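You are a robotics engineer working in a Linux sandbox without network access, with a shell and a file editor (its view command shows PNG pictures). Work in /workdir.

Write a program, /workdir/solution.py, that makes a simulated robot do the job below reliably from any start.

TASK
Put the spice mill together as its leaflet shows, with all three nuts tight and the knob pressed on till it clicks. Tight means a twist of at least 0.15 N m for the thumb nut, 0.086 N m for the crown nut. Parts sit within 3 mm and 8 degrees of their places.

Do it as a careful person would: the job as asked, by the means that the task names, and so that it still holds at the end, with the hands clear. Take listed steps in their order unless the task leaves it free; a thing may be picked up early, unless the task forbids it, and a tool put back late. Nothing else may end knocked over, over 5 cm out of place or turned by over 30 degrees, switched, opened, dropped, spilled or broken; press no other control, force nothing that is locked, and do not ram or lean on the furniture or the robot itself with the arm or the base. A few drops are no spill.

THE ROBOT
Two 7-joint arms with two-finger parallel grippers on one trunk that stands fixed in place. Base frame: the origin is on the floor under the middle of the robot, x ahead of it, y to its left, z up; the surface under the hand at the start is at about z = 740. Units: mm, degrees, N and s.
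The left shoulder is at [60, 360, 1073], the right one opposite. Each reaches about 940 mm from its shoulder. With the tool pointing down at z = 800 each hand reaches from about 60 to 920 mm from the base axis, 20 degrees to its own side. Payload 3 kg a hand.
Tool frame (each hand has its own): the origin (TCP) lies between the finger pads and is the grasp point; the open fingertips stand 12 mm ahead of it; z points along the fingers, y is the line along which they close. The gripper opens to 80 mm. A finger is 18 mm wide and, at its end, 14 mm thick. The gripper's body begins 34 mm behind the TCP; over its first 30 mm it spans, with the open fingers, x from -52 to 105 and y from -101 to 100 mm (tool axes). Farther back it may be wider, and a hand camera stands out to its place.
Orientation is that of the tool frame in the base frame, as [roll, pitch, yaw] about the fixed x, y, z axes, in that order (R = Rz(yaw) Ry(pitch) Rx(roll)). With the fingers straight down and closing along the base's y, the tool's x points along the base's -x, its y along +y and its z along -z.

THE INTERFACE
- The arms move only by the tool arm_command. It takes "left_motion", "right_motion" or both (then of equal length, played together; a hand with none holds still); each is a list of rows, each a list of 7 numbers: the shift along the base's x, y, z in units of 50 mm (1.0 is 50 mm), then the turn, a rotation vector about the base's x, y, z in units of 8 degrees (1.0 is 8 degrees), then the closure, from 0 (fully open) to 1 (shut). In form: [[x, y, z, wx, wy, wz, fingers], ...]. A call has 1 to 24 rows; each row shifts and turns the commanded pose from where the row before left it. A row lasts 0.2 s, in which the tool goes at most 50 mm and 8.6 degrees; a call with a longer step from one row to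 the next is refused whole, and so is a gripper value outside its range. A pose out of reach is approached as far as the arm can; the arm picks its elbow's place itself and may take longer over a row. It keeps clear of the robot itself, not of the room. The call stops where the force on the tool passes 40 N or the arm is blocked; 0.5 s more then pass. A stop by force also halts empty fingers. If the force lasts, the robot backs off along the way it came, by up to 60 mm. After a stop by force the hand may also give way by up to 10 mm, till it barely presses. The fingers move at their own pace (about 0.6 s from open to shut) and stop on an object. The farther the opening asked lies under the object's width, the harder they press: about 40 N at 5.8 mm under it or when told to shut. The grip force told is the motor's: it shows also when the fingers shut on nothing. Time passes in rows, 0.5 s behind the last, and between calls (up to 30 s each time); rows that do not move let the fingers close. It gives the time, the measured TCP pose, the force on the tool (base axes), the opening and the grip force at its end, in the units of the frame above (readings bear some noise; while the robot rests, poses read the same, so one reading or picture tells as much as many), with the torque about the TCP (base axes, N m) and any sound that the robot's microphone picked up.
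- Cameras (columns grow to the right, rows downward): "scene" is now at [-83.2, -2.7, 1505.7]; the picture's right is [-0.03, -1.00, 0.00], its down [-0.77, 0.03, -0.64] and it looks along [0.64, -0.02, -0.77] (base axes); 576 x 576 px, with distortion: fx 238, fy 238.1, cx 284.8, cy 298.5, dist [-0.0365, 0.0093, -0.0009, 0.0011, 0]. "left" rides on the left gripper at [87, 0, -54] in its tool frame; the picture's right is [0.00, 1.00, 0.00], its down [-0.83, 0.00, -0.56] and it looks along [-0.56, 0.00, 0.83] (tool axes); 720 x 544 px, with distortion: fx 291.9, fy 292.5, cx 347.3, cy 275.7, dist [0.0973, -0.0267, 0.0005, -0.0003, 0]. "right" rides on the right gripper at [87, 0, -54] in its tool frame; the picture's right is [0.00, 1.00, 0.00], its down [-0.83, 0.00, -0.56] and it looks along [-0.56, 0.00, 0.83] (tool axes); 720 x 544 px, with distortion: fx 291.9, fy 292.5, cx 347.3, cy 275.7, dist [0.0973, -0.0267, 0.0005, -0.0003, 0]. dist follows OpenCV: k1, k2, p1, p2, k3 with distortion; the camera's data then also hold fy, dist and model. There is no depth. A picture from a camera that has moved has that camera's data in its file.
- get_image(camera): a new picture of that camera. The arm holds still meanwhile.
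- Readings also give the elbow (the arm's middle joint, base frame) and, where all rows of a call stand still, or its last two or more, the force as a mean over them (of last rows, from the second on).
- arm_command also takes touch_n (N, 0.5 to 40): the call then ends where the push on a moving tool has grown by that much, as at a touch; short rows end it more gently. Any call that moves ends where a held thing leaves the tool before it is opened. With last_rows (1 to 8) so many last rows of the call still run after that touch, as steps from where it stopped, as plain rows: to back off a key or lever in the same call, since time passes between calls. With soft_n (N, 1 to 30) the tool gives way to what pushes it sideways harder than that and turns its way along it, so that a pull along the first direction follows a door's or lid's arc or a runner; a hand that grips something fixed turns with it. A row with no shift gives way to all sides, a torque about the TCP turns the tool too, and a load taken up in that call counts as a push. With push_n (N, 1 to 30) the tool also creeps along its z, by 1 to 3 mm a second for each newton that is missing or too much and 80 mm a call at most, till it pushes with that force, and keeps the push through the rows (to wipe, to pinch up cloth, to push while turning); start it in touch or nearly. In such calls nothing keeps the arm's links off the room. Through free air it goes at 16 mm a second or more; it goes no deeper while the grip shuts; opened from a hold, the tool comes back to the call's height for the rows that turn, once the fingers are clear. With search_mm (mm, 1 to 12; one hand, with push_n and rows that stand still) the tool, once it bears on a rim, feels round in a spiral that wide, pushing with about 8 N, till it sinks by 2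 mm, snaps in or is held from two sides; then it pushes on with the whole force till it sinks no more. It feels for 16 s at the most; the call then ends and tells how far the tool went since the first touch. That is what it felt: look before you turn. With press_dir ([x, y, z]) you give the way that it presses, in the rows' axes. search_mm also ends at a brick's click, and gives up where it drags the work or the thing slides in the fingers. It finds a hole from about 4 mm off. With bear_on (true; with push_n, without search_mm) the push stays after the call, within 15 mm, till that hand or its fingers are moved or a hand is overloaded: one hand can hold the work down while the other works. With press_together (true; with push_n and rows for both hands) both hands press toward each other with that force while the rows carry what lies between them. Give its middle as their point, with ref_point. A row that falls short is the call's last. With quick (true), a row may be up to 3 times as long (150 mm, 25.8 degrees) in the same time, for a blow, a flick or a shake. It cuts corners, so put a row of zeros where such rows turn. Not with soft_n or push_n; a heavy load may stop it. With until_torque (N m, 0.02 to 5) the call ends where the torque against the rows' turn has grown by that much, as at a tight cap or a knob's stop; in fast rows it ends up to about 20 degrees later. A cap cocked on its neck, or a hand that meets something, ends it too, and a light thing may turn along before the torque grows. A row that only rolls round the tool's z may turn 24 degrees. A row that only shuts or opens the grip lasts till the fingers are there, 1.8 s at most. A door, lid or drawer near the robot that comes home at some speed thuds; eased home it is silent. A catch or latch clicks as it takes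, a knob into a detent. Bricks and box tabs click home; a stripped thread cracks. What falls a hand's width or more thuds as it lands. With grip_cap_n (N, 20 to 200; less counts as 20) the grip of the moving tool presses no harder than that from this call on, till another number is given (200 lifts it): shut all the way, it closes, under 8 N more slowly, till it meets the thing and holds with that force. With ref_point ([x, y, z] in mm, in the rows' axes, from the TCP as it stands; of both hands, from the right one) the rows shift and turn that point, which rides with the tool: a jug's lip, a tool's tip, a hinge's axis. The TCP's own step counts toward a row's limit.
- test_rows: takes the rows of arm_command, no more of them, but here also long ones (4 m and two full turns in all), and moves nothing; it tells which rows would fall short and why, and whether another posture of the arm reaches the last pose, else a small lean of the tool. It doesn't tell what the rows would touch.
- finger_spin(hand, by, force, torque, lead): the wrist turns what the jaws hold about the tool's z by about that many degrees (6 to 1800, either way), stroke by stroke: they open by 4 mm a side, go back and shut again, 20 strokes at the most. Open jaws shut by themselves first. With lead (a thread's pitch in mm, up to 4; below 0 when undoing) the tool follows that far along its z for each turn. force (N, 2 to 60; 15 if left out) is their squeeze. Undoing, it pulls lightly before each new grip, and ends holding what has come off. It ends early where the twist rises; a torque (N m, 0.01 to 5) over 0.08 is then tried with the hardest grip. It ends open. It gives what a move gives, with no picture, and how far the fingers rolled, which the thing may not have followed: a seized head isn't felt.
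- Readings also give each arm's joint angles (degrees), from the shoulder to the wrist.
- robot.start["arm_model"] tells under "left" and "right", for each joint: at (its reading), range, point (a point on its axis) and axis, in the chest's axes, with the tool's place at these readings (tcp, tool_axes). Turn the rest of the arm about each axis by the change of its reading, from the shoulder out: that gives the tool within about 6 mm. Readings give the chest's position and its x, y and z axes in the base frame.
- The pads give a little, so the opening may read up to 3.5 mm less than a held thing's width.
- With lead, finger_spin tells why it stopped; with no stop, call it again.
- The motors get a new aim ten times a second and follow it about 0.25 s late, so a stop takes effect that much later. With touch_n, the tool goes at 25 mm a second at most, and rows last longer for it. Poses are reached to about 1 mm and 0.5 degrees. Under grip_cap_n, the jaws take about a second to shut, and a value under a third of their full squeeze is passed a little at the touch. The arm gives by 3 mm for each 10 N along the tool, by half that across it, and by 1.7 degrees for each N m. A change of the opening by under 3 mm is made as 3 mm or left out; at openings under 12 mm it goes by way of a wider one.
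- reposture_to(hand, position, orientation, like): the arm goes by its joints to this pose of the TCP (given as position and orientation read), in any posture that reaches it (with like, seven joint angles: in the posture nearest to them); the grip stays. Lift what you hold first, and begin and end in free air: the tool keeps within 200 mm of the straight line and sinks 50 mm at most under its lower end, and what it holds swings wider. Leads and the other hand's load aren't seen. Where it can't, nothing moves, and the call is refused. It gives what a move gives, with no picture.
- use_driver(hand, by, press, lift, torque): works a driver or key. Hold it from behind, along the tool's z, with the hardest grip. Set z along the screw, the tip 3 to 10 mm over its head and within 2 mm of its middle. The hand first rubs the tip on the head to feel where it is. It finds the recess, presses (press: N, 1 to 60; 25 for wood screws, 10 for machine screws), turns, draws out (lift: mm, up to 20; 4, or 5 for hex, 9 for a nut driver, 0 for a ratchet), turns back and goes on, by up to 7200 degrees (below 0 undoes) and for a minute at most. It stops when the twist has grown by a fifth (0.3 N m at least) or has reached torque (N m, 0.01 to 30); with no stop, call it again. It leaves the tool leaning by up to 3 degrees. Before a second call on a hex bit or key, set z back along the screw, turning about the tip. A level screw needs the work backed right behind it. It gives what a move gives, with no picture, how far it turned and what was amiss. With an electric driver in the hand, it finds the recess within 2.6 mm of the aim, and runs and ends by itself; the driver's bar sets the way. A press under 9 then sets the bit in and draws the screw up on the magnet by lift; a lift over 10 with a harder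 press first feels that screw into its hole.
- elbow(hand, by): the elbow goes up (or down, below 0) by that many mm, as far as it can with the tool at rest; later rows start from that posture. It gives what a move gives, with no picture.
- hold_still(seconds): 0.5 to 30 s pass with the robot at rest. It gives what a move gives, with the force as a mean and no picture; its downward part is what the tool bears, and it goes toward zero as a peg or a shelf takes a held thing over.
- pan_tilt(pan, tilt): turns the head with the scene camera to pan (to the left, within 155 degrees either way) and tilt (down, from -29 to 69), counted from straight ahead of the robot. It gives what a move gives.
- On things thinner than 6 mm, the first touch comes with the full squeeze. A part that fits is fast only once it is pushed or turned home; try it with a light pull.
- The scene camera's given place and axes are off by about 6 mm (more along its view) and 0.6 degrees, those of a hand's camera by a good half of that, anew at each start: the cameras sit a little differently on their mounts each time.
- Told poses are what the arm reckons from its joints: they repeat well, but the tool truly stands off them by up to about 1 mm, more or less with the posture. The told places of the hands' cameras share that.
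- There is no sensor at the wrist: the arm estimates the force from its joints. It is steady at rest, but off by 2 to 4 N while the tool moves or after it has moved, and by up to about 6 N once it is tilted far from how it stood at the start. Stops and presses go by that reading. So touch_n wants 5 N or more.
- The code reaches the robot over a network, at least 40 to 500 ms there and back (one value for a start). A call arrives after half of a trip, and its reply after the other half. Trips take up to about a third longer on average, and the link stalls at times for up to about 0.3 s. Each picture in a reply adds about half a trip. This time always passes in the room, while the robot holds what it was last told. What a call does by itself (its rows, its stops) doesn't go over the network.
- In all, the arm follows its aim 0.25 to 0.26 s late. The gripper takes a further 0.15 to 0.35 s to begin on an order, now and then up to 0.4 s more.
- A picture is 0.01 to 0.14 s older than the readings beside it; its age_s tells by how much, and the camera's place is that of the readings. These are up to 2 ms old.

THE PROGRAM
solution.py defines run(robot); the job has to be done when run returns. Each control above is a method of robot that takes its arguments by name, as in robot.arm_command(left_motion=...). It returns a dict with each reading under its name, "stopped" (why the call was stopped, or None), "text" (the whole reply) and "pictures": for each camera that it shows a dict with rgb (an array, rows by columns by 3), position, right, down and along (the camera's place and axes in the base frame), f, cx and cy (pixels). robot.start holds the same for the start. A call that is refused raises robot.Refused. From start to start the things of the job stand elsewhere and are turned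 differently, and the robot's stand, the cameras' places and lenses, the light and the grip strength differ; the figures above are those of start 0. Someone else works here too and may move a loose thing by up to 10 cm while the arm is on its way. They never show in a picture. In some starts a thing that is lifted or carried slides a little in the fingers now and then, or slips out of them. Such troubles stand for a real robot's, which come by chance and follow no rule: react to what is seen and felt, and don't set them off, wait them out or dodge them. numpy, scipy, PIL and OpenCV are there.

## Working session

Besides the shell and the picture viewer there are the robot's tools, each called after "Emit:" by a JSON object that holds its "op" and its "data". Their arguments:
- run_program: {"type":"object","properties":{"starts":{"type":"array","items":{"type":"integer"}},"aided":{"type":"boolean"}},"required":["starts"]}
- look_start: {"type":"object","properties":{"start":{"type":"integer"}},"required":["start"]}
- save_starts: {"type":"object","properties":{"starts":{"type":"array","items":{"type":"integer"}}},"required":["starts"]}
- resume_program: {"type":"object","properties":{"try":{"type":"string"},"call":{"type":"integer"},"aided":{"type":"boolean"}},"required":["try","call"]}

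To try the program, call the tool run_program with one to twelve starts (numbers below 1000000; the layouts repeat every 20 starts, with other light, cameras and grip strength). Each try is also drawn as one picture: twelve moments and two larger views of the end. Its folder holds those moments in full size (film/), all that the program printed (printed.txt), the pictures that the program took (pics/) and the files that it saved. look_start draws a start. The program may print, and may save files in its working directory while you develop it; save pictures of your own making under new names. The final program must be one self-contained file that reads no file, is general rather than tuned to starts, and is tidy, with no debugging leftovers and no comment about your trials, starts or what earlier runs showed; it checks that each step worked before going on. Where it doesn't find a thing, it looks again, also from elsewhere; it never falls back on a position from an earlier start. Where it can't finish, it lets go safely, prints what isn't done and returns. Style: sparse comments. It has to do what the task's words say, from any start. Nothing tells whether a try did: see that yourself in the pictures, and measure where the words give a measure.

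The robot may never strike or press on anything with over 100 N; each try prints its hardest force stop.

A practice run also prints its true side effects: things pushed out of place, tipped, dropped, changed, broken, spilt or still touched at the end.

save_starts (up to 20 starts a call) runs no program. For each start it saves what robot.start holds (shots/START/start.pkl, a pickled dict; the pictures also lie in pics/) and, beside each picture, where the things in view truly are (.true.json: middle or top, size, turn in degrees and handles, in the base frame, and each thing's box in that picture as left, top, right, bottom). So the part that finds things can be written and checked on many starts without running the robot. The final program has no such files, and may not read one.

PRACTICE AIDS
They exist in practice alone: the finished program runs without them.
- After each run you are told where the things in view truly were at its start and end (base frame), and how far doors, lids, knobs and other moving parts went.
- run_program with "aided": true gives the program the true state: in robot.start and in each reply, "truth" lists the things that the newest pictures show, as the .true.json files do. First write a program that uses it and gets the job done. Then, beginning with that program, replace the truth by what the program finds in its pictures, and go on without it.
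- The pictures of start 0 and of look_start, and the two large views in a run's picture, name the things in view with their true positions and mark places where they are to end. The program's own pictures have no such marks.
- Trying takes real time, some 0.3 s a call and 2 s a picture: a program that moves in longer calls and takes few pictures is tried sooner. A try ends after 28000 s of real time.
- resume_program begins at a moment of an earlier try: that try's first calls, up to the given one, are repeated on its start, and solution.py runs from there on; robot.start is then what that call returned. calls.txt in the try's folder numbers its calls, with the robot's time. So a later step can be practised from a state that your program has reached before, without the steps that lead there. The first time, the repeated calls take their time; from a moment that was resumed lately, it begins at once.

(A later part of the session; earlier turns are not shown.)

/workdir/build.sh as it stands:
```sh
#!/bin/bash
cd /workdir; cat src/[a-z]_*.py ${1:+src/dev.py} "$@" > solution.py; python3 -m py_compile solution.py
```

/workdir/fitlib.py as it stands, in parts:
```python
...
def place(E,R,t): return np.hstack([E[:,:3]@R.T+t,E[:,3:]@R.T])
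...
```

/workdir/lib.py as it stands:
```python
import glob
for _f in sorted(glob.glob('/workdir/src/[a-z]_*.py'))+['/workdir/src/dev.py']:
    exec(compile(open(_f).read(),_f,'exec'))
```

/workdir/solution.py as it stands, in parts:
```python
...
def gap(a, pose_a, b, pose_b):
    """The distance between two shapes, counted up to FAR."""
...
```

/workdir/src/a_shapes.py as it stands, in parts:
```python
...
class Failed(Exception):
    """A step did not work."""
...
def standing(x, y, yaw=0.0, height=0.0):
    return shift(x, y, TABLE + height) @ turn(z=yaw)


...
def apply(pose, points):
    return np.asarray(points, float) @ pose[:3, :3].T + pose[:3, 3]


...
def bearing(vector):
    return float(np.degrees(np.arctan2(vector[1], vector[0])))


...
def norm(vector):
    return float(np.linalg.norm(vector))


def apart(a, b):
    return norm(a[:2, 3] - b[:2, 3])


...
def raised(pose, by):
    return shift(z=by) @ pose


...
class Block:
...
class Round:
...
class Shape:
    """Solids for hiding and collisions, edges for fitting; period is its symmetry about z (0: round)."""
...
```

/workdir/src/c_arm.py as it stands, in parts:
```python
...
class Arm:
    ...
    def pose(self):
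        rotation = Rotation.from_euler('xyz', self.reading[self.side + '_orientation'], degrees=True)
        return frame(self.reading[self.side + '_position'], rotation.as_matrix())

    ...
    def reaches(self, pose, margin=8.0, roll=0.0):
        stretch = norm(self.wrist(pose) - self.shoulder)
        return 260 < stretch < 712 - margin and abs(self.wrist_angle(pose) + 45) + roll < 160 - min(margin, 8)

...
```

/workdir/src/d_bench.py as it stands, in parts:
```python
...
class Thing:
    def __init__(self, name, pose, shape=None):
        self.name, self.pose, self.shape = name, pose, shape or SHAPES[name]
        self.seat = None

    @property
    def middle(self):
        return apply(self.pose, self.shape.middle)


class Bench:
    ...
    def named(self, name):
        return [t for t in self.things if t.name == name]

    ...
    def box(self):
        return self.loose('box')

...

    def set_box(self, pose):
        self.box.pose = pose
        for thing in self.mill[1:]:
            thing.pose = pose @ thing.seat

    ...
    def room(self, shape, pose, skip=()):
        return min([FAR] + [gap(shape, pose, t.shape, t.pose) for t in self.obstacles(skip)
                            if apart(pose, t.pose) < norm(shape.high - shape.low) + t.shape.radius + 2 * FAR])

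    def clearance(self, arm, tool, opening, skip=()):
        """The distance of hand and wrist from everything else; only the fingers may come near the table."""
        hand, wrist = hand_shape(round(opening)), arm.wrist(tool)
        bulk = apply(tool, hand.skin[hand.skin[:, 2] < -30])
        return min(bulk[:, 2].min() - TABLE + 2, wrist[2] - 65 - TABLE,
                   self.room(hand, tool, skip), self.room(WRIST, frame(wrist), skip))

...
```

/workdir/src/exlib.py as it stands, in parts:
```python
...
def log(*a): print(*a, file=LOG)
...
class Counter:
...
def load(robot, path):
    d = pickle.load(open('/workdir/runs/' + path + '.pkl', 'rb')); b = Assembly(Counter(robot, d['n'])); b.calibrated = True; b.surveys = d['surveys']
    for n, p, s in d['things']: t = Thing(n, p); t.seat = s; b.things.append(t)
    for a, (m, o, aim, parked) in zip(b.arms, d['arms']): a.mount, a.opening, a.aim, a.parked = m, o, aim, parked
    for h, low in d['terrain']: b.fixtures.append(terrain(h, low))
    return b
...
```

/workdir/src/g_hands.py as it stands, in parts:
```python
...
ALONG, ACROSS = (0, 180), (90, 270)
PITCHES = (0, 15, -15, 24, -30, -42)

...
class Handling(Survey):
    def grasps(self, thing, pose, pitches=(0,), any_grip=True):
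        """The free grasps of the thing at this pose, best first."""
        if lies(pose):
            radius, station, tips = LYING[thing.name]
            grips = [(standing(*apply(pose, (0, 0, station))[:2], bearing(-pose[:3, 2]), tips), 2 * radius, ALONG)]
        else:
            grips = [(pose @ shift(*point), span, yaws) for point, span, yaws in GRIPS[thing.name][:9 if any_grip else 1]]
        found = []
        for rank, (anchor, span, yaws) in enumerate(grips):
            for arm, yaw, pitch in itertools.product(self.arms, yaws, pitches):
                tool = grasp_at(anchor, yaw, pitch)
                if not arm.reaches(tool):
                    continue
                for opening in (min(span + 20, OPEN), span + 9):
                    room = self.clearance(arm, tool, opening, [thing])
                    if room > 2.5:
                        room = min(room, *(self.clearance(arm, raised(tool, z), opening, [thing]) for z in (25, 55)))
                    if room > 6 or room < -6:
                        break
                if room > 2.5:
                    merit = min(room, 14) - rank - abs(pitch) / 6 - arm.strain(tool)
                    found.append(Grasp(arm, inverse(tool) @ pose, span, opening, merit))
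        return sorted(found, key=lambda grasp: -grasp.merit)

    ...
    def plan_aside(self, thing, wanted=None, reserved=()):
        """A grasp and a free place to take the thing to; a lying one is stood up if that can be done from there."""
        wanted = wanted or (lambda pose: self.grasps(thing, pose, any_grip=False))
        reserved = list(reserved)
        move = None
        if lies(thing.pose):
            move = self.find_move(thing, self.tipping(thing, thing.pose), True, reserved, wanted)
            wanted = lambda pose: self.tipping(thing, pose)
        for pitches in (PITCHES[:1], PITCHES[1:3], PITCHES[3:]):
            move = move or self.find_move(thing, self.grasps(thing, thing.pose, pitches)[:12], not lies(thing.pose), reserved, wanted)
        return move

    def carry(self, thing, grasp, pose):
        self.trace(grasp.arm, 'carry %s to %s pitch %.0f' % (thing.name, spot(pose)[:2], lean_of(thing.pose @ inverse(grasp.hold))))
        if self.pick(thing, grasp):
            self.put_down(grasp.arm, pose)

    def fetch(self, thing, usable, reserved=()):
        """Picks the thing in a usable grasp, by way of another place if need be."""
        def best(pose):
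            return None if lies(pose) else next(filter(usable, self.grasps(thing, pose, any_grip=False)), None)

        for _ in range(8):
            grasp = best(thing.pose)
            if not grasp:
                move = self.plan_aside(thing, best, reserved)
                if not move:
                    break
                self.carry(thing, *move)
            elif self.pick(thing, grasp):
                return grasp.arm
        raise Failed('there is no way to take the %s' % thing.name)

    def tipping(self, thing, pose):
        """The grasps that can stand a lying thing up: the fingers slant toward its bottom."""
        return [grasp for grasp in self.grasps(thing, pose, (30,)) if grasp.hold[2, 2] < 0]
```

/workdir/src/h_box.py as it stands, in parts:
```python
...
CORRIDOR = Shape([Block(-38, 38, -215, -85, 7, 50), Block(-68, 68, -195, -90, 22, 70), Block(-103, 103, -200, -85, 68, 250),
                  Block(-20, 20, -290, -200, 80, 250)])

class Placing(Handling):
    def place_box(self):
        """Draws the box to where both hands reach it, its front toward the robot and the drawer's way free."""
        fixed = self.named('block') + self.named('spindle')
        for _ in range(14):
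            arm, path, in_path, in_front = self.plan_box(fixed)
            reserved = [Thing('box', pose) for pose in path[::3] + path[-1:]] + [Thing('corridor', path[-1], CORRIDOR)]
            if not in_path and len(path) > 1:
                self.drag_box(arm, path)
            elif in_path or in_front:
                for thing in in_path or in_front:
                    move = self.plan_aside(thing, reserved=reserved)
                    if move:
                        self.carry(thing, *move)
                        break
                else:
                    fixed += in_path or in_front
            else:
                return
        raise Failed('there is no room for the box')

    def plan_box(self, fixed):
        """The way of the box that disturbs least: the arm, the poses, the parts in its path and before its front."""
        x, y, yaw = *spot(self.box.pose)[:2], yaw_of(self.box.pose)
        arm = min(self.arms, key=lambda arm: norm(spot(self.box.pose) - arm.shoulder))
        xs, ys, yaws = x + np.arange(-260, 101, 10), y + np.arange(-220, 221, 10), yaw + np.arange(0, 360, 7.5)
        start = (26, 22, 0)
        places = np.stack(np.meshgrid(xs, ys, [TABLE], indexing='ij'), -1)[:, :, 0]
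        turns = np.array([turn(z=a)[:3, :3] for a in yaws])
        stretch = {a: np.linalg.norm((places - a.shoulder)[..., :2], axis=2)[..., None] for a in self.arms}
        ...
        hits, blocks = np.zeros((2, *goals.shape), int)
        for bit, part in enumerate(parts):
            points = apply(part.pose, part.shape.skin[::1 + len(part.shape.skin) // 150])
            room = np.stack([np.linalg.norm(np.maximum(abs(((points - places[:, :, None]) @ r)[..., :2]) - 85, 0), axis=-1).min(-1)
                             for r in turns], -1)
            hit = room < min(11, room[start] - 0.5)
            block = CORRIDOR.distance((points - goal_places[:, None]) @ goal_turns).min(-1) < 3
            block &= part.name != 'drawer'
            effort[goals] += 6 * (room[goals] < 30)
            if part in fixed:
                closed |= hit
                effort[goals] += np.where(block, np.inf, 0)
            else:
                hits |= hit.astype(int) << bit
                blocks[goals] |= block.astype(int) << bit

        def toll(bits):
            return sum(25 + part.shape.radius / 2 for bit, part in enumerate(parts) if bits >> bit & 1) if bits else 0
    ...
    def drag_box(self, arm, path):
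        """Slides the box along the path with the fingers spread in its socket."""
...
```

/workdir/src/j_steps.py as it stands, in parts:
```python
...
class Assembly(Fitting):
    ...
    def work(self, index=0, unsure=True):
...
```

View /workdir/pics/sv.png

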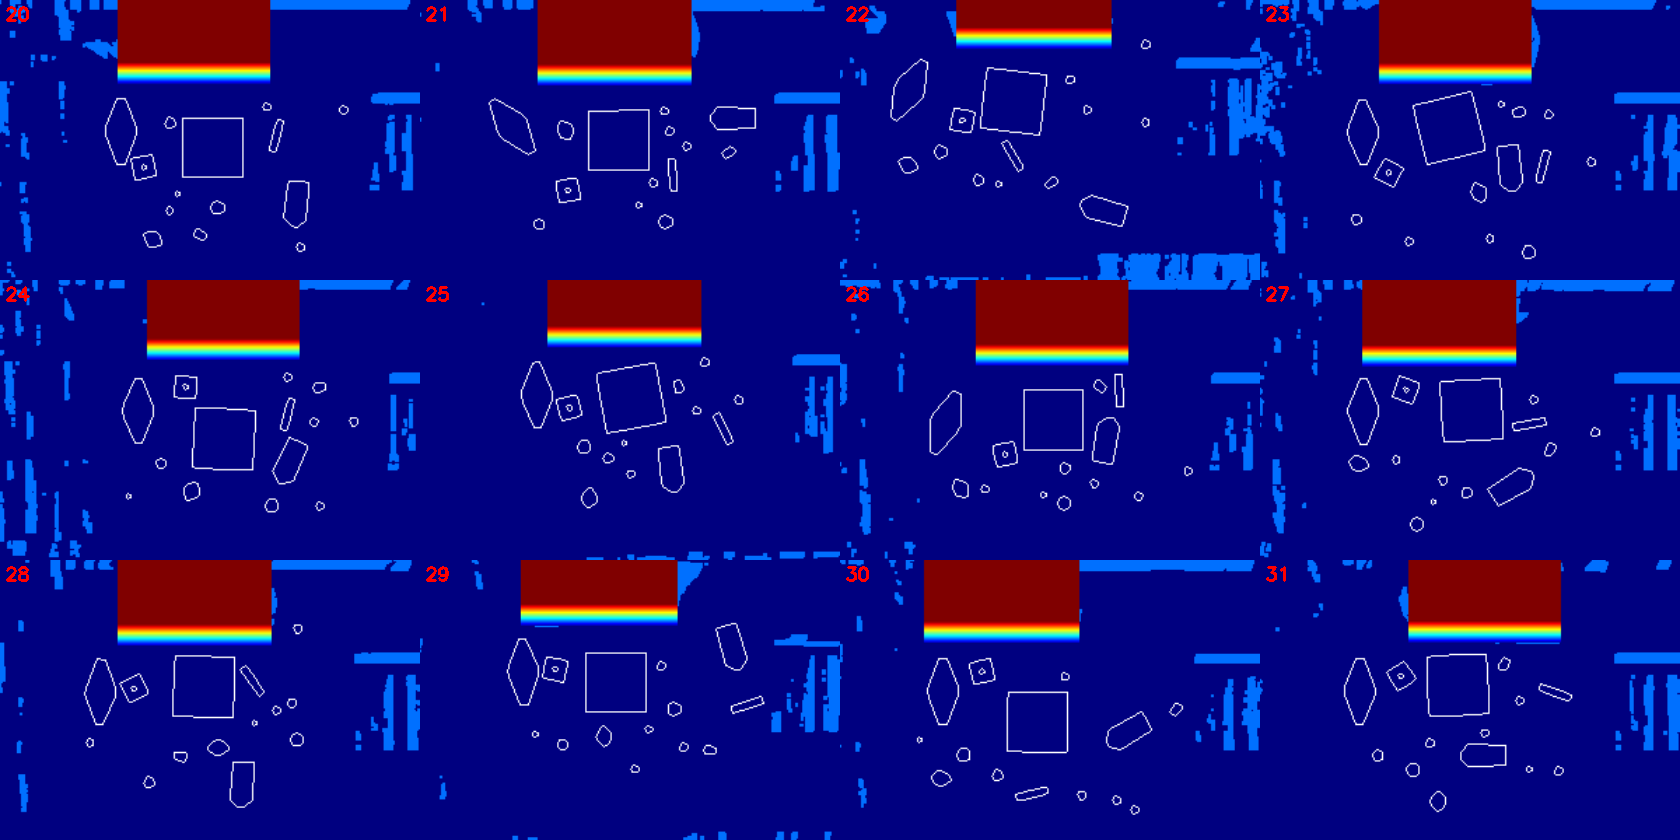

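```bash
cd /workdir && cat > ed.py <<'EOF'
def edit(p, *pairs):
    p='/workdir/src/'+p; s=open(p).read()
    for a,b in pairs:
        assert s.count(a)>=1,(p,a)
        s=s.replace(a,b)
    open(p,'w').write(s)
def between(p,a,b,new):
    p='/workdir/src/'+p; s=open(p).read(); i=s.index(a); j=s.index(b,i) if b else len(s)
    open(p,'w').write(s[:i]+new+s[j:])
EOF
python3 - <<'EOF'
from ed import *
edit('g_hands.py',
("PITCHES = (0, 15, -15, 24, -30, -42)","PITCHES = ((0,), (15, -15), (24, -30, -42), (-47,))"),
("def grasps(self, thing, pose, pitches=(0,), any_grip=True):","def grasps(self, thing, pose, pitches=(0,), any_grip=True, skip=()):"),
("""            grips = [(standing(*apply(pose, (0, 0, station))[:2], bearing(-pose[:3, 2]), tips), 2 * radius, ALONG)]
""","""            grips = [(standing(*apply(pose, (0, 0, z))[:2], bearing(-pose[:3, 2]), tips), span, yaws) for z, span, yaws in (
                (station, 2 * radius, ALONG), (thing.shape.middle[2], thing.shape.height, ACROSS))]
"""),
("""[:9 if any_grip else 1]]
        found = []
        for rank, (anchor, span, yaws) in enumerate(grips):""","""]
        found, skip = [], [thing, *skip]
        for rank, (anchor, span, yaws) in enumerate(grips if any_grip else grips[:1]):"""),
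("if not arm.reaches(tool):","if not arm.reaches(tool, 8 if pitch > -45 else 1):"),
("self.clearance(arm, tool, opening, [thing])\n                    if room > 2.5","self.clearance(arm, tool, opening, skip)\n                    if room > 2.5"),
("self.clearance(arm, raised(tool, z), opening, [thing])","self.clearance(arm, raised(tool, z), opening, skip)"),
("for pitches in (PITCHES[:1], PITCHES[1:3], PITCHES[3:]):","for pitches in PITCHES:"),
("self.grasps(thing, pose, (30,)) if","self.grasps(thing, pose, (30,), False) if"),
("""                move = self.plan_aside(thing, best, reserved)
                if not move:
                    break
                self.carry(thing, *move)
""","""                move = self.plan_aside(thing, best, reserved)
                if move:
                    self.carry(thing, *move)
                elif not self.clear_around(thing, reserved):
                    break
"""),
("    def fetch(",'''    def clear_around(self, thing, reserved):
        """Takes the nearest loose part away from the thing."""
        zone = Thing('zone', standing(*thing.middle[:2]), Shape([Round(0, 50, 115)]))
        for other in sorted(self.movable, key=lambda other: norm(other.middle - thing.middle)):
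            if other is not thing and gap(other.shape, other.pose, zone.shape, zone.pose) < 0:
                move = self.plan_aside(other, reserved=[zone, *reserved])
                if move:
                    self.carry(other, *move)
                    return True
        return False

    def fetch('''))
edit('d_bench.py',("    def set_box(",'''    @property
    def movable(self):
        return [t for t in self.things if t.seat is None and t.name not in ('box', 'block', 'spindle')]

    def set_box('''))
between('h_box.py',"        fixed = self.named('block')","    def plan_box",'''        fixed, berths = [t for t in self.things if t not in self.movable], collections.Counter()
        for _ in range(20):
            arm, path, in_path, in_front = self.plan_box(fixed, berths)
            stranded = self.stranded(path[-1])
            reserved = [Thing('box', pose) for pose in path[::3] + path[-1:]] + [Thing('corridor', path[-1], CORRIDOR)]
            first = in_path + [t for t in stranded if berths[t] < 125]
            if not first and len(path) > 1:
                self.drag_box(arm, path)
            elif first or in_front:
                for thing in first or in_front:
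                    move = self.plan_aside(thing, reserved=reserved)
                    if move:
                        self.carry(thing, *move)
                        break
                else:
                    fixed += first or in_front
                    berths.update({t: 25 if berths[t] else 50 for t in stranded})
            else:
                return
        raise Failed('there is no room for the box')

    def stranded(self, place):
        """The parts that the hand could not get at with the box at this place."""
        pose, self.box.pose = self.box.pose, place
        parts = [t for t in self.movable if apart(place, t.pose) < 240
                 and not any(self.grasps(t, t.pose, pitches, skip=self.movable) for pitches in PITCHES)]
        self.box.pose = pose
        return parts

''')
edit('h_box.py',("def plan_box(self, fixed):","def plan_box(self, fixed, berths):"),
("            effort[goals] += 6 * (room[goals] < 30)\n","""            if part in self.movable:
                effort[goals] += np.clip(50 - room[goals], 0, 30) / 3 + 200 * (room[goals] < berths[part])
"""))
EOF
(timeout 550 python3 t4.py a 0 1 2 3 4 5 6 7 8 9 > /tmp/a.txt 2>&1 & timeout 550 python3 t4.py b 10 11 12 13 14 15 16 17 18 19 > /tmp/b.txt 2>&1; wait); cat /tmp/a.txt /tmp/b.txt
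```

```text
0 DRAG7r[628,-68,-83] 8s| drawR spinL coneL ringL spacL hoppL thumR thumL washL collL (cranR) cranL crowR (knobL30) knobL 13s
1 DRAG4l[629,42,-97] 9s| drawR spinL coneL ringL spacR hoppL (thumR15) thumR (thumR) thumL washR collR (cranR) cranR crowR (knobR30) knobR 17s
2 (knobR30) DRAG19l[600,-66,-89] 13s| (drawR) drawR spinL coneL ringL spacL hoppL (thumR15) thumR (thumR47) thumL washR collL (cranL) cranL crowR knobL 18s
3 DRAG14l[644,59,-84] 7s| drawR spinL coneL ringR spacR hoppL thumR (thumR) thumL washL collR cranR crowR (knobR) (knobR30) knobR 13s
4 DRAG12r[625,-10,-85] 8s| drawR spinL coneL ringL spacL hoppL thumR (thumR) thumL washR collR cranR crowR (knobR30) knobR 13s
5 (spacL15) DRAG25r[683,-3,-79] (washR) 19s| drawR spinL coneL ringL spacL hoppL thumR (thumR) thumL washR collL cranR crowR (knobR) (knobL30) knobL 25s
6 DRAG3r[680,10,-83] (coneL) 12s| (drawR) drawR spinL coneL ringL spacL hoppL thumR thumL washL collR cranR crowR (knobR15) (knobL30) knobL 17s
7 DRAG14r[678,-5,-79] 8s| drawR spinL coneL ringL spacL hoppL thumR (thumR) thumL washL collL cranR crowR (knobR30) knobL 14s
8 DRAG5l[658,47,-92] (knobL) 11s| drawR spinL coneL ringR spacR hoppL thumR (thumR15) thumL washL collR cranR crowR (knobL30) knobL 17s
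9 (ringL) DRAG7l[651,60,-98] 15s| drawR spinL coneL ringR spacL hoppL thumR thumL (washR15) washR collR cranR crowR (knobL30) knobR 23s
10 DRAG14l[587,-14,-83] 8s| drawR spinL coneL ringL spacL hoppL thumR thumL washR collL (cranL) cranR crowL (knobR30) knobR 13s
11 DRAG13l[672,25,-87] 9s| (drawL) drawL spinL coneL ringL spacR hoppL thumR thumL (washR42) washR collL (cranR) cranL crowR FAILED there is no way to take the knob 17s
12 DRAG25r[598,-118,-91] 9s| drawL spinL coneR ringL (spacL15) spacL hoppL thumR (thumR) thumL washL collR cranR crowR (knobR) (knobL30) knobL 17s
13 (drawR) DRAG23l[607,-104,-89] 12s| drawL spinL coneL ringL (spacR15) spacL hoppL (thumL) thumR (thumR) thumL washL collR cranL crowR (knobR30) knobL 18s
14 DRAG23r[618,-100,-88] 8s| drawR spinR coneL ringL spacL hoppL (thumR15) thumR (thumR) thumL washR collR cranR crowR (knobR15) (knobL30) knobL 14s
15 (drawR) (coneR) (thumR) DRAG17l[630,-80,-82] 22s| drawL spinL coneL ringL (spacR24) spacL hoppL (thumR15) thumR thumL washR collR (cranR) cranR crowR (knobR24) (knobR30) knobL 28s
16 DRAG10r[655,-49,-79] 8s| drawR spinL coneL ringL (spacL42) spacL hoppL thumR (thumR) thumL washR collR cranR crowR (knobR30) knobL 14s
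17 (thumR) DRAG7r[659,-46,-80] (washR) 17s| drawR spinL coneL ringL spacR hoppL thumR thumL washL collR (cranR15) cranR crowR (knobR30) knobL 21s
18 (collR) DRAG9l[672,28,-90] 12s| drawL spinL coneL ringL spacR hoppL thumR thumL washL collR cranL crowR (knobR) (knobL30) knobR 17s
19 DRAG5l[653,53,-81] 8s| drawR spinL coneL ringL spacR hoppL thumR (thumR) thumL washL collL cranR crowR (knobR30) knobR 13s
```

```bash
cd /workdir && python3 - <<'EOF'
from ed import *
edit('h_box.py',
("""        pose, self.box.pose = self.box.pose, place
        parts = [t for t in self.movable if apart(place, t.pose) < 240
                 and not any(self.grasps(t, t.pose, pitches, skip=self.movable) for pitches in PITCHES)]
        self.box.pose = pose
""","""        self.fixtures.append(Thing('mill', place, FINISHED))
        parts = [t for t in self.movable if apart(place, t.pose) < 240
                 and not any(self.grasps(t, t.pose, pitches, skip=self.movable + [self.box]) for pitches in PITCHES)]
        self.fixtures.pop()
"""),
("with the box at this place","with the finished mill at this place"),
("\n\n\nclass Placing","""
FINISHED = Shape([Block(-87, 87, -87, 87, 0, 10), Block(-79, 79, -79, 79, 10, 99), Block(-10, 10, -100, -79, 18, 42),
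                  Round(99, 162, 46), Block(0, 85, -14, 14, 128, 156)])


class Placing"""))
EOF
python3 t4.py a 11 8 3; ./build.sh src/exlib.py
git add -A src >/dev/null 2>&1; git commit -qm draft 2>/dev/null; echo 'LAST=3' > /tmp/o.py; ./build.sh src/exlib.py /tmp/o.py
```

```text
11 (washR) DRAG13l[652,55,-87] 21s| (drawL) drawR spinL coneL ringL spacR hoppL (thumL15) thumR thumL washR collL (cranR) cranL crowR (knobR15) (knobL30) knobL 28s
8 DRAG5l[658,47,-92] (knobL) 11s| drawR spinL coneL ringR spacR hoppL thumR (thumR15) thumL washL collR cranR crowR (knobL30) knobL 16s
3 DRAG14l[644,59,-84] 7s| drawR spinL coneL ringR spacR hoppL thumR (thumR) thumL washL collR cranR crowR (knobR) (knobR30) knobR 13s
```

```bash
cd /workdir && ./build.sh src/exlib.py
```

```text
(no output)
```

Emit:
{"op": "run_program", "data": {"starts": [0,4,5], "aided": true}}

```text
start 0: the program crashed; ended at 386 s after 221 calls; force stops 0; side effects: sm drawer is still touched; picture: runs/026_start0/film.png
truly, at the start (base frame, mm): spice mill box middle [638.0, -7.0, 788.0], turned -90.0 degrees; mill drawer middle [477.0, -247.0, 760.0], turned -96.0 degrees; mill spindle middle [582.0, 190.0, 798.0], turned -78.0 degrees; cone burr middle [710.0, 114.0, 750.0], turned 2.0 degrees; ring burr middle [377.0, 164.0, 748.0], turned -123.0 degrees; brass spacer middle [505.0, 93.0, 750.0], turned 91.0 degrees; mill hopper middle [685.0, 255.0, 761.0], turned -135.0 degrees; nylon washer middle [459.0, 117.0, 742.0], turned -116.0 degrees; copper collar middle [467.0, -21.0, 744.0], turned -160.0 degrees; mill crank middle [672.0, -189.0, 750.0], turned -15.0 degrees; thumb nut middle [746.0, -381.0, 747.0], turned 179.0 degrees; thumb nut middle [354.0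, -258.0, 747.0], turned -119.0 degrees; crown nut middle [757.0, -161.0, 749.0], turned -36.0 degrees; crank knob middle [390.0, 29.0, 753.0], turned -136.0 degrees; spindle block middle [582.0, 190.0, 751.0], turned -78.0 degrees; orange dot key middle [620.0, -465.0, 749.0], turned -90.0 degrees
truly, at the end (base frame, mm): spice mill box middle [630.0, -67.0, 788.0], turned -83.0 degrees; mill drawer middle [493.0, -83.0, 783.0], turned -83.0 degrees; mill spindle middle [582.0, 190.0, 798.0], turned -78.0 degrees; cone burr middle [710.0, 114.0, 750.0], turned 2.0 degrees; ring burr middle [377.0, 164.0, 748.0], turned -123.0 degrees; brass spacer middle [505.0, 93.0, 750.0], turned 91.0 degrees; mill hopper middle [685.0, 255.0, 761.0], turned -135.0 degrees; nylon washer middle [459.0, 117.0, 742.0], turned -116.0 degrees; copper collar middle [467.0, -21.0, 744.0], turned -160.0 degrees; mill crank middle [672.0, -189.0, 750.0], turned -15.0 degrees; thumb nut middle [746.0, -381.0, 747.0], turned 179.0 degrees; thumb nut middle [354.0, -258.0, 747.0], turned -119.0 degrees; crown nut middle [757.0, -161.0, 749.0], turned -36.0 degrees; crank knob middle [390.0, 29.0, 753.0], turned -136.0 degrees; spindle block middle [582.0, 190.0, 751.0], turned -78.0 degrees; orange dot key middle [620.0, -465.0, 749.0], turned -90.0 degrees
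Trouble with the drawer: the box is not where it was.
Trouble with the drawer: the drawer did not come down level.
Trouble with the drawer: the box is not where it was.
Trouble with the drawer: the drawer did not come down level.
Trouble with the drawer: the box is not where it was.
out of patience

start 4: the program crashed; ended at 561 s after 265 calls; force stops 6, the hardest at 40 N; side effects: none; picture: runs/026_start4/film.png
truly, at the start (base frame, mm): spice mill box middle [605.0, -40.0, 788.0], turned -3.0 degrees; mill drawer middle [538.0, -225.0, 760.0], turned -114.0 degrees; mill spindle middle [753.0, 69.0, 798.0], turned -92.0 degrees; cone burr middle [535.0, 139.0, 750.0], turned 101.0 degrees; ring burr middle [457.0, 53.0, 748.0], turned -31.0 degrees; brass spacer middle [440.0, 233.0, 750.0], turned -26.0 degrees; mill hopper middle [685.0, 205.0, 761.0], turned -135.0 degrees; nylon washer middle [415.0, -312.0, 742.0], turned 54.0 degrees; copper collar middle [416.0, -176.0, 744.0], turned 126.0 degrees; mill crank middle [676.0, -221.0, 750.0], turned -15.0 degrees; thumb nut middle [654.0, -295.0, 747.0], turned 168.0 degrees; thumb nut middle [655.0, -410.0, 747.0], turned 120.0 degrees; crown nut middle [782.0, -221.0, 749.0], turned -57.0 degrees; crank knob middle [752.0, -311.0, 753.0], turned -74.0 degrees; spindle block middle [753.0, 69.0, 751.0], turned -92.0 degrees
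truly, at the end (base frame, mm): spice mill box middle [613.0, -22.0, 788.0], turned -81.0 degrees; mill drawer middle [538.0, -225.0, 760.0], turned -114.0 degrees; mill spindle middle [753.0, 69.0, 798.0], turned -92.0 degrees; cone burr middle [535.0, 139.0, 750.0], turned 101.0 degrees; ring burr middle [457.0, 53.0, 748.0], turned -31.0 degrees; brass spacer middle [440.0, 233.0, 750.0], turned -26.0 degrees; mill hopper middle [685.0, 205.0, 761.0], turned -135.0 degrees; nylon washer middle [415.0, -312.0, 742.0], turned 54.0 degrees; copper collar middle [416.0, -176.0, 744.0], turned 126.0 degrees; mill crank middle [676.0, -221.0, 750.0], turned -15.0 degrees; thumb nut middle [654.0, -295.0, 747.0], turned 168.0 degrees; thumb nut middle [655.0, -410.0, 747.0], turned 120.0 degrees; crown nut middle [782.0, -221.0, 749.0], turned -57.0 degrees; crank knob middle [752.0, -311.0, 753.0], turned -74.0 degrees; spindle block middle [753.0, 69.0, 751.0], turned -92.0 degrees; spice mill leaflet middle [916.0, -40.0, 873.0], turned -89.0 degrees
Trouble with the drawer: the box did not slide.
Trouble with the drawer: the box did not slide.
Trouble with the drawer: the box did not slide.
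Trouble with the drawer: the box did not slide.
Trouble with the drawer: the box did not slide.
out of patience

start 5: the program crashed; ended at 586 s after 288 calls; force stops 5, the hardest at 40 N; side effects: none; picture: runs/026_start5/film.png
truly, at the start (base frame, mm): spice mill box middle [722.0, -3.0, 788.0], turned 100.0 degrees; mill drawer middle [516.0, -117.0, 760.0], turned -83.0 degrees; mill spindle middle [695.0, 173.0, 798.0], turned -76.0 degrees; cone burr middle [551.0, 62.0, 750.0], turned 91.0 degrees; ring burr middle [437.0, 117.0, 748.0], turned -4.0 degrees; brass spacer middle [596.0, 17.0, 750.0], turned 132.0 degrees; mill hopper middle [731.0, 265.0, 761.0], turned -134.0 degrees; nylon washer middle [505.0, -2.0, 742.0], turned 174.0 degrees; copper collar middle [584.0, 132.0, 744.0], turned 105.0 degrees; mill crank middle [635.0, -265.0, 750.0], turned -153.0 degrees; thumb nut middle [823.0, -214.0, 747.0], turned 93.0 degrees; thumb nut middle [718.0, -311.0, 747.0], turned 101.0 degrees; crown nut middle [688.0, -189.0, 749.0], turned -103.0 degrees; crank knob middle [755.0, -139.0, 753.0], turned 27.0 degrees; spindle block middle [695.0, 173.0, 751.0], turned -76.0 degrees; orange dot key middle [670.0, -465.0, 749.0], turned -90.0 degrees
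truly, at the end (base frame, mm): spice mill box middle [689.0, -5.0, 788.0], turned -108.0 degrees; mill drawer middle [516.0, -117.0, 760.0], turned -83.0 degrees; mill spindle middle [695.0, 173.0, 798.0], turned -76.0 degrees; cone burr middle [551.0, 62.0, 750.0], turned 91.0 degrees; ring burr middle [437.0, 117.0, 748.0], turned -4.0 degrees; brass spacer middle [380.0, 20.0, 750.0], turned 100.0 degrees; mill hopper middle [731.0, 265.0, 761.0], turned -134.0 degrees; nylon washer middle [505.0, -2.0, 742.0], turned 174.0 degrees; copper collar middle [584.0, 132.0, 744.0], turned 105.0 degrees; mill crank middle [635.0, -265.0, 750.0], turned -153.0 degrees; thumb nut middle [823.0, -214.0, 747.0], turned 93.0 degrees; thumb nut middle [718.0, -311.0, 747.0], turned 101.0 degrees; crown nut middle [688.0, -189.0, 749.0], turned -103.0 degrees; crank knob middle [755.0, -139.0, 753.0], turned 27.0 degrees; spindle block middle [695.0, 173.0, 751.0], turned -76.0 degrees; spice mill leaflet middle [958.0, 14.0, 873.0], turned -90.0 degrees
Trouble with the drawer: the box did not slide.
Trouble with the drawer: the box did not slide.
Trouble with the drawer: the box did not slide.
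Trouble with the drawer: the box did not slide.
Trouble with the drawer: the box did not slide.
out of patience
```

```bash
cd /workdir; grep -v spotted runs/026_start0/log.txt | cut -c1-230 | head -30; echo; grep -v spotted runs/026_start4/log.txt | cut -c1-260 | head -14;  echo; grep -E "EVENT|TROUBLE|state" runs/026_start5/log.txt | cut -c1-260 | head -14
```

```text
#0 c35 box box [638.20 -7.98 -0.66 yaw -90.32 tilt 0.01] d=[-0.17 -0.04  0.06] r=[ 0.    0.   -0.05] s=0.75 ERR [ 0.2 -1.  -0.7] true yaw -90.0 tilt 0
#1 c40 box box [638.32 -8.00 -0.44 yaw -90.33 tilt 0.01] d=[ 0.12 -0.03  0.23] r=[ 0.   -0.   -0.01] s=0.85 ERR [ 0.3 -1.  -0.4] true yaw -90.0 tilt 0
#2 c57 box box [627.76 -67.45 -0.59 yaw -83.11 tilt 0.00] d=[ 1.26 -1.45 -0.15] r=[ 0.   -0.   -0.51] s=0.89 ERR [ 0.8 -0.4 -0.6] true yaw -83.0 tilt 0
#3 c61 found drawer [441.38 -244.09 0.35 yaw -95.79 tilt 0.00] d=[-0.31  0.18  0.67] r=[0.  0.  0.2] s=0.80 ERR [-0.3 -0.7  0.1] true yaw -96.0 tilt 0
#4 c71 held drawer [440.42 -243.39 -0.29 yaw -95.40 tilt 1.30] d=[-1.01  0.19 -0.64] r=[0.28 1.27 0.39] s=0.50 ERR [ 0.2  0.2 -1.3] true yaw -96.0 tilt 0
#5 c76 box box [627.85 -67.65 -0.81 yaw -83.08 tilt 0.00] d=[ 0.08 -0.2  -0.23] r=[ 0.   -0.    0.03] s=0.88 ERR [ 0.8 -0.6 -0.8] true yaw -83.0 tilt 0
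#6 c76 held drawer [460.22 -71.85 182.71 yaw -153.07 tilt 0.44] d=[0.16 0.47 0.49] r=[ 0.36 -0.17 -0.28] s=0.67 ERR [-10.8 -19.6  -0.6] true yaw -84.0 tilt 0
#7 c76 held drawer [452.01 -88.10 182.14 yaw -83.55 tilt 0.08] d=[-0.04 -0.11 -0.56] r=[ 0.02 -0.11 -0.16] s=0.66 ERR [ 0.3 -0.1 -1.2] true yaw -84.0 tilt 0
#8 c81 box box [627.85 -67.65 -0.81 yaw -83.08 tilt 0.00] d=[0. 0. 0.] r=[0. 0. 0.] s=0.00 ERR [ 0.8 -0.6 -0.8] true yaw -83.0 tilt 0
!!! TROUBLE find_box:1010 < insert_drawer:1611 < work:1802 the box is not where it was
  c81 state | t=150.5 left p=[429.3 439.1 280.5] F=[-2.1  1.   0.1] w=79.9  
  c81 state | t=150.5 right p=[486.4 -84.1  37.4] F=[-0.4  2.4 -0.1] w=58.0  
#9 c84 held drawer [441.32 -243.37 47.23 yaw -96.11 tilt 0.19] d=[0.09 0.32 0.24] r=[ 0.08  0.37 -0.12] s=0.13 ERR [ 9.7 -1.1 11.9] true yaw -96.0 tilt 37
!!! TROUBLE put_down:1195 < recover:1773 < work:1799 the drawer did not come down level
  c88 state | t=159.3 left p=[429.4 439.4 280.4] F=[-1.5  1.6 -0.1] w=79.9  
  c88 state | t=159.3 right p=[ 455.5 -244.1  110.1] F=[-0.4  0.7 -2. ] w=69.8  
#10 c123 box box [626.92 -67.51 -0.57 yaw -83.12 tilt 0.00] d=[-1.08  0.49 -0.57] r=[ 0.    0.   -0.62] s=0.74 ERR [-0.1 -0.5 -0.6] true yaw -83.0 tilt 0
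#11 c127 found drawer [422.11 -241.43 0.25 yaw -95.61 tilt 0.00] d=[-0.19  0.2   0.4 ] r=[ 0.  -0.   0.2] s=0.78 ERR [ 0.4 -0.9  0. ] true yaw -96.0 tilt 0
#12 c137 held drawer [422.42 -241.69 -0.12 yaw -95.60 tilt 0.03] d=[ 0.33 -0.08 -0.38] r=[-0.03  0.    0.01] s=0.55 ERR [ 0.8 -0.1 -0.4] true yaw -95.0 tilt 0
#13 c142 box box [627.48 -67.78 -0.79 yaw -83.11 tilt 0.00] d=[ 0.56 -0.27 -0.22] r=[ 0.   -0.    0.01] s=0.87 ERR [ 0.5 -0.8 -0.8] true yaw -83.0 tilt 0
#14 c142 held drawer [459.91 -74.48 182.88 yaw -152.89 tilt 0.20] d=[ 0.83 -1.59 -0.23] r=[-0.35 -0.2   0.02] s=0.67 ERR [ -9.9 -22.   -0.3] true yaw -83.0 tilt 0
#15 c142 held drawer [451.06 -88.24 182.22 yaw -83.19 tilt 0.24] d=[-0.04 -0.02 -0.46] r=[-0.09  0.05  0.12] s=0.63 ERR [ 0.4  0.  -1.1] true yaw -83.0 tilt 0
#16 c151 box box [627.48 -67.78 -0.79 yaw -83.11 tilt 0.00] d=[0. 0. 0.] r=[0. 0. 0.] s=0.00 ERR [ 0.5 -0.8 -0.8] true yaw -83.0 tilt 0
!!! TROUBLE find_box:1010 < insert_drawer:1611 < work:1802 the box is not where it was
  c151 state | t=266.0 left p=[429.  438.8 279.8] F=[-1.6 -0.1  0.1] w=79.9  
  c151 state | t=266.0 right p=[486.2 -84.   37.2] F=[ 0.1  1.4 -1.5] w=58.0  
#17 c154 held drawer [422.33 -240.59 46.44 yaw -95.68 tilt 1.63] d=[ 0.15  0.12 -0.77] r=[ 0.19  1.82 -0.07] s=0.13 ERR [10.2 -1.2 10.2] true yaw -95.0 tilt 38
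!!! TROUBLE put_down:1195 < recover:1773 < work:1799 the drawer did not come down level
  c158 state | t=274.8 left p=[429.  438.8 279.8] F=[-1.6 -1.2  0.3] w=79.9  
  c158 state | t=274.8 right p=[ 437.6 -242.   110.8] F=[ 0.7  1.4 -1.2] w=69.8  

#0 c35 box box [604.77 -40.01 -0.13 yaw -2.88 tilt 0.01] d=[ 0.13 -0.05 -0.1 ] r=[ 0.  0. -0.] s=0.89 ERR [-0.2 -0.  -0.1] true yaw -3.0 tilt 0
#1 c40 box box [604.34 -39.80 -0.52 yaw -2.88 tilt 0.01] d=[-0.42  0.2  -0.39] r=[-0. -0.  0.] s=0.92 ERR [-0.7  0.2 -0.5] true yaw -3.0 tilt 0
  c50 EVENT stopped in row 9 (right hand): the force on the tool passed its limit at 40 N (the readings are from after the stop); the commanded pose is now the measured one ['stops so far: 1, the hardest at 40 N']
!!! TROUBLE drag_box:1419 < place_box:1303 < insert_drawer:1598 < work:1802 the box did not slide
  c53 state | t=117.9 left p=[429.9 440.6 279.7] F=[ 0.  -0.7  0.8] w=79.9  
  c53 state | t=117.9 right p=[603.5 -39.  121.6] F=[ 0.5 -0.4  0.1] w=11.9  
#2 c90 box box [603.64 -39.61 -0.10 yaw -59.82 tilt 0.00] d=[-0.36  0.39 -0.1 ] r=[0.   0.   0.18] s=0.87 ERR [-0.4  0.4 -0.1] true yaw -60.0 tilt 0
#3 c94 box box [603.69 -39.35 -0.45 yaw -59.84 tilt 0.00] d=[ 0.05  0.27 -0.35] r=[-0.   -0.   -0.02] s=0.93 ERR [-0.3  0.7 -0.4] true yaw -60.0 tilt 0
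  c100 EVENT stopped in row 1 (right hand): the force on the tool passed its limit at 40 N (the readings are from after the stop); the commanded pose is now the measured one ['stops so far: 2, the hardest at 40 N']
  c102 EVENT stopped in row 2 (right hand): the force on the tool passed its limit at 40 N (the readings are from after the stop); the commanded pose is now the measured one ['stops so far: 3, the hardest at 40 N']
!!! TROUBLE drag_box:1419 < place_box:1303 < insert_drawer:1598 < work:1802 the box did not slide
  c105 state | t=224.2 left p=[429.7 439.4 280.4] F=[1.  0.8 0.4] w=79.9  
  c105 state | t=224.2 right p=[603.6 -39.4 122.6] F=[1.2 0.8 0. ] w=12.6  
#4 c142 box box [603.47 -39.42 -0.13 yaw -63.61 tilt 0.00] d=[-0.53  0.58 -0.13] r=[-0.    0.    1.39] s=0.88 ERR [-0.5 -0.4 -0.1] true yaw -64.0 tilt 0

  c68 EVENT stopped in row 6 (right hand): the force on the tool passed its limit at 40 N (the readings are from after the stop); the commanded pose is now the measured one ['stops so far: 1, the hardest at 40 N']
!!! TROUBLE drag_box:1419 < place_box:1303 < insert_drawer:1598 < work:1802 the box did not slide
  c71 state | t=147.6 left p=[429.9 440.3 280.3] F=[ 0.2 -0.1 -0.3] w=25.9  
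  c71 state | t=147.6 right p=[704.7  -4.6 122.2] F=[-1.9  1.6  1.3] w=10.8  
  c123 EVENT stopped in row 3 (right hand): the force on the tool passed its limit at 40 N (the readings are from after the stop); the commanded pose is now the measured one ['stops so far: 2, the hardest at 40 N']
!!! TROUBLE drag_box:1419 < place_box:1303 < insert_drawer:1598 < work:1802 the box did not slide
  c126 state | t=261.5 left p=[430.3 440.3 279.8] F=[ 1.4 -0.1 -0.2] w=79.7  
  c126 state | t=261.5 right p=[706.3  -2.2 122.1] F=[-1.1 -1.3 -0.3] w=11.8  
  c177 EVENT stopped in row 9 (right hand): the force on the tool passed its limit at 40 N (the readings are from after the stop); the commanded pose is now the measured one ['stops so far: 3, the hardest at 40 N']
!!! TROUBLE drag_box:1419 < place_box:1303 < insert_drawer:1598 < work:1802 the box did not slide
  c180 state | t=371.9 left p=[430.5 439.4 280. ] F=[0.9 0.2 0.2] w=79.7  
  c180 state | t=371.9 right p=[696.8  -3.1 122.3] F=[-3.1 -0.2  0. ] w=11.8  
  c231 EVENT stopped in row 5 (right hand): the force on the tool passed its limit at 40 N (the readings are from after the stop); the commanded pose is now the measured one ['stops so far: 4, the hardest at 40 N']
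!!! TROUBLE drag_box:1419 < place_box:1303 < insert_drawer:1598 < work:1802 the box did not slide
```

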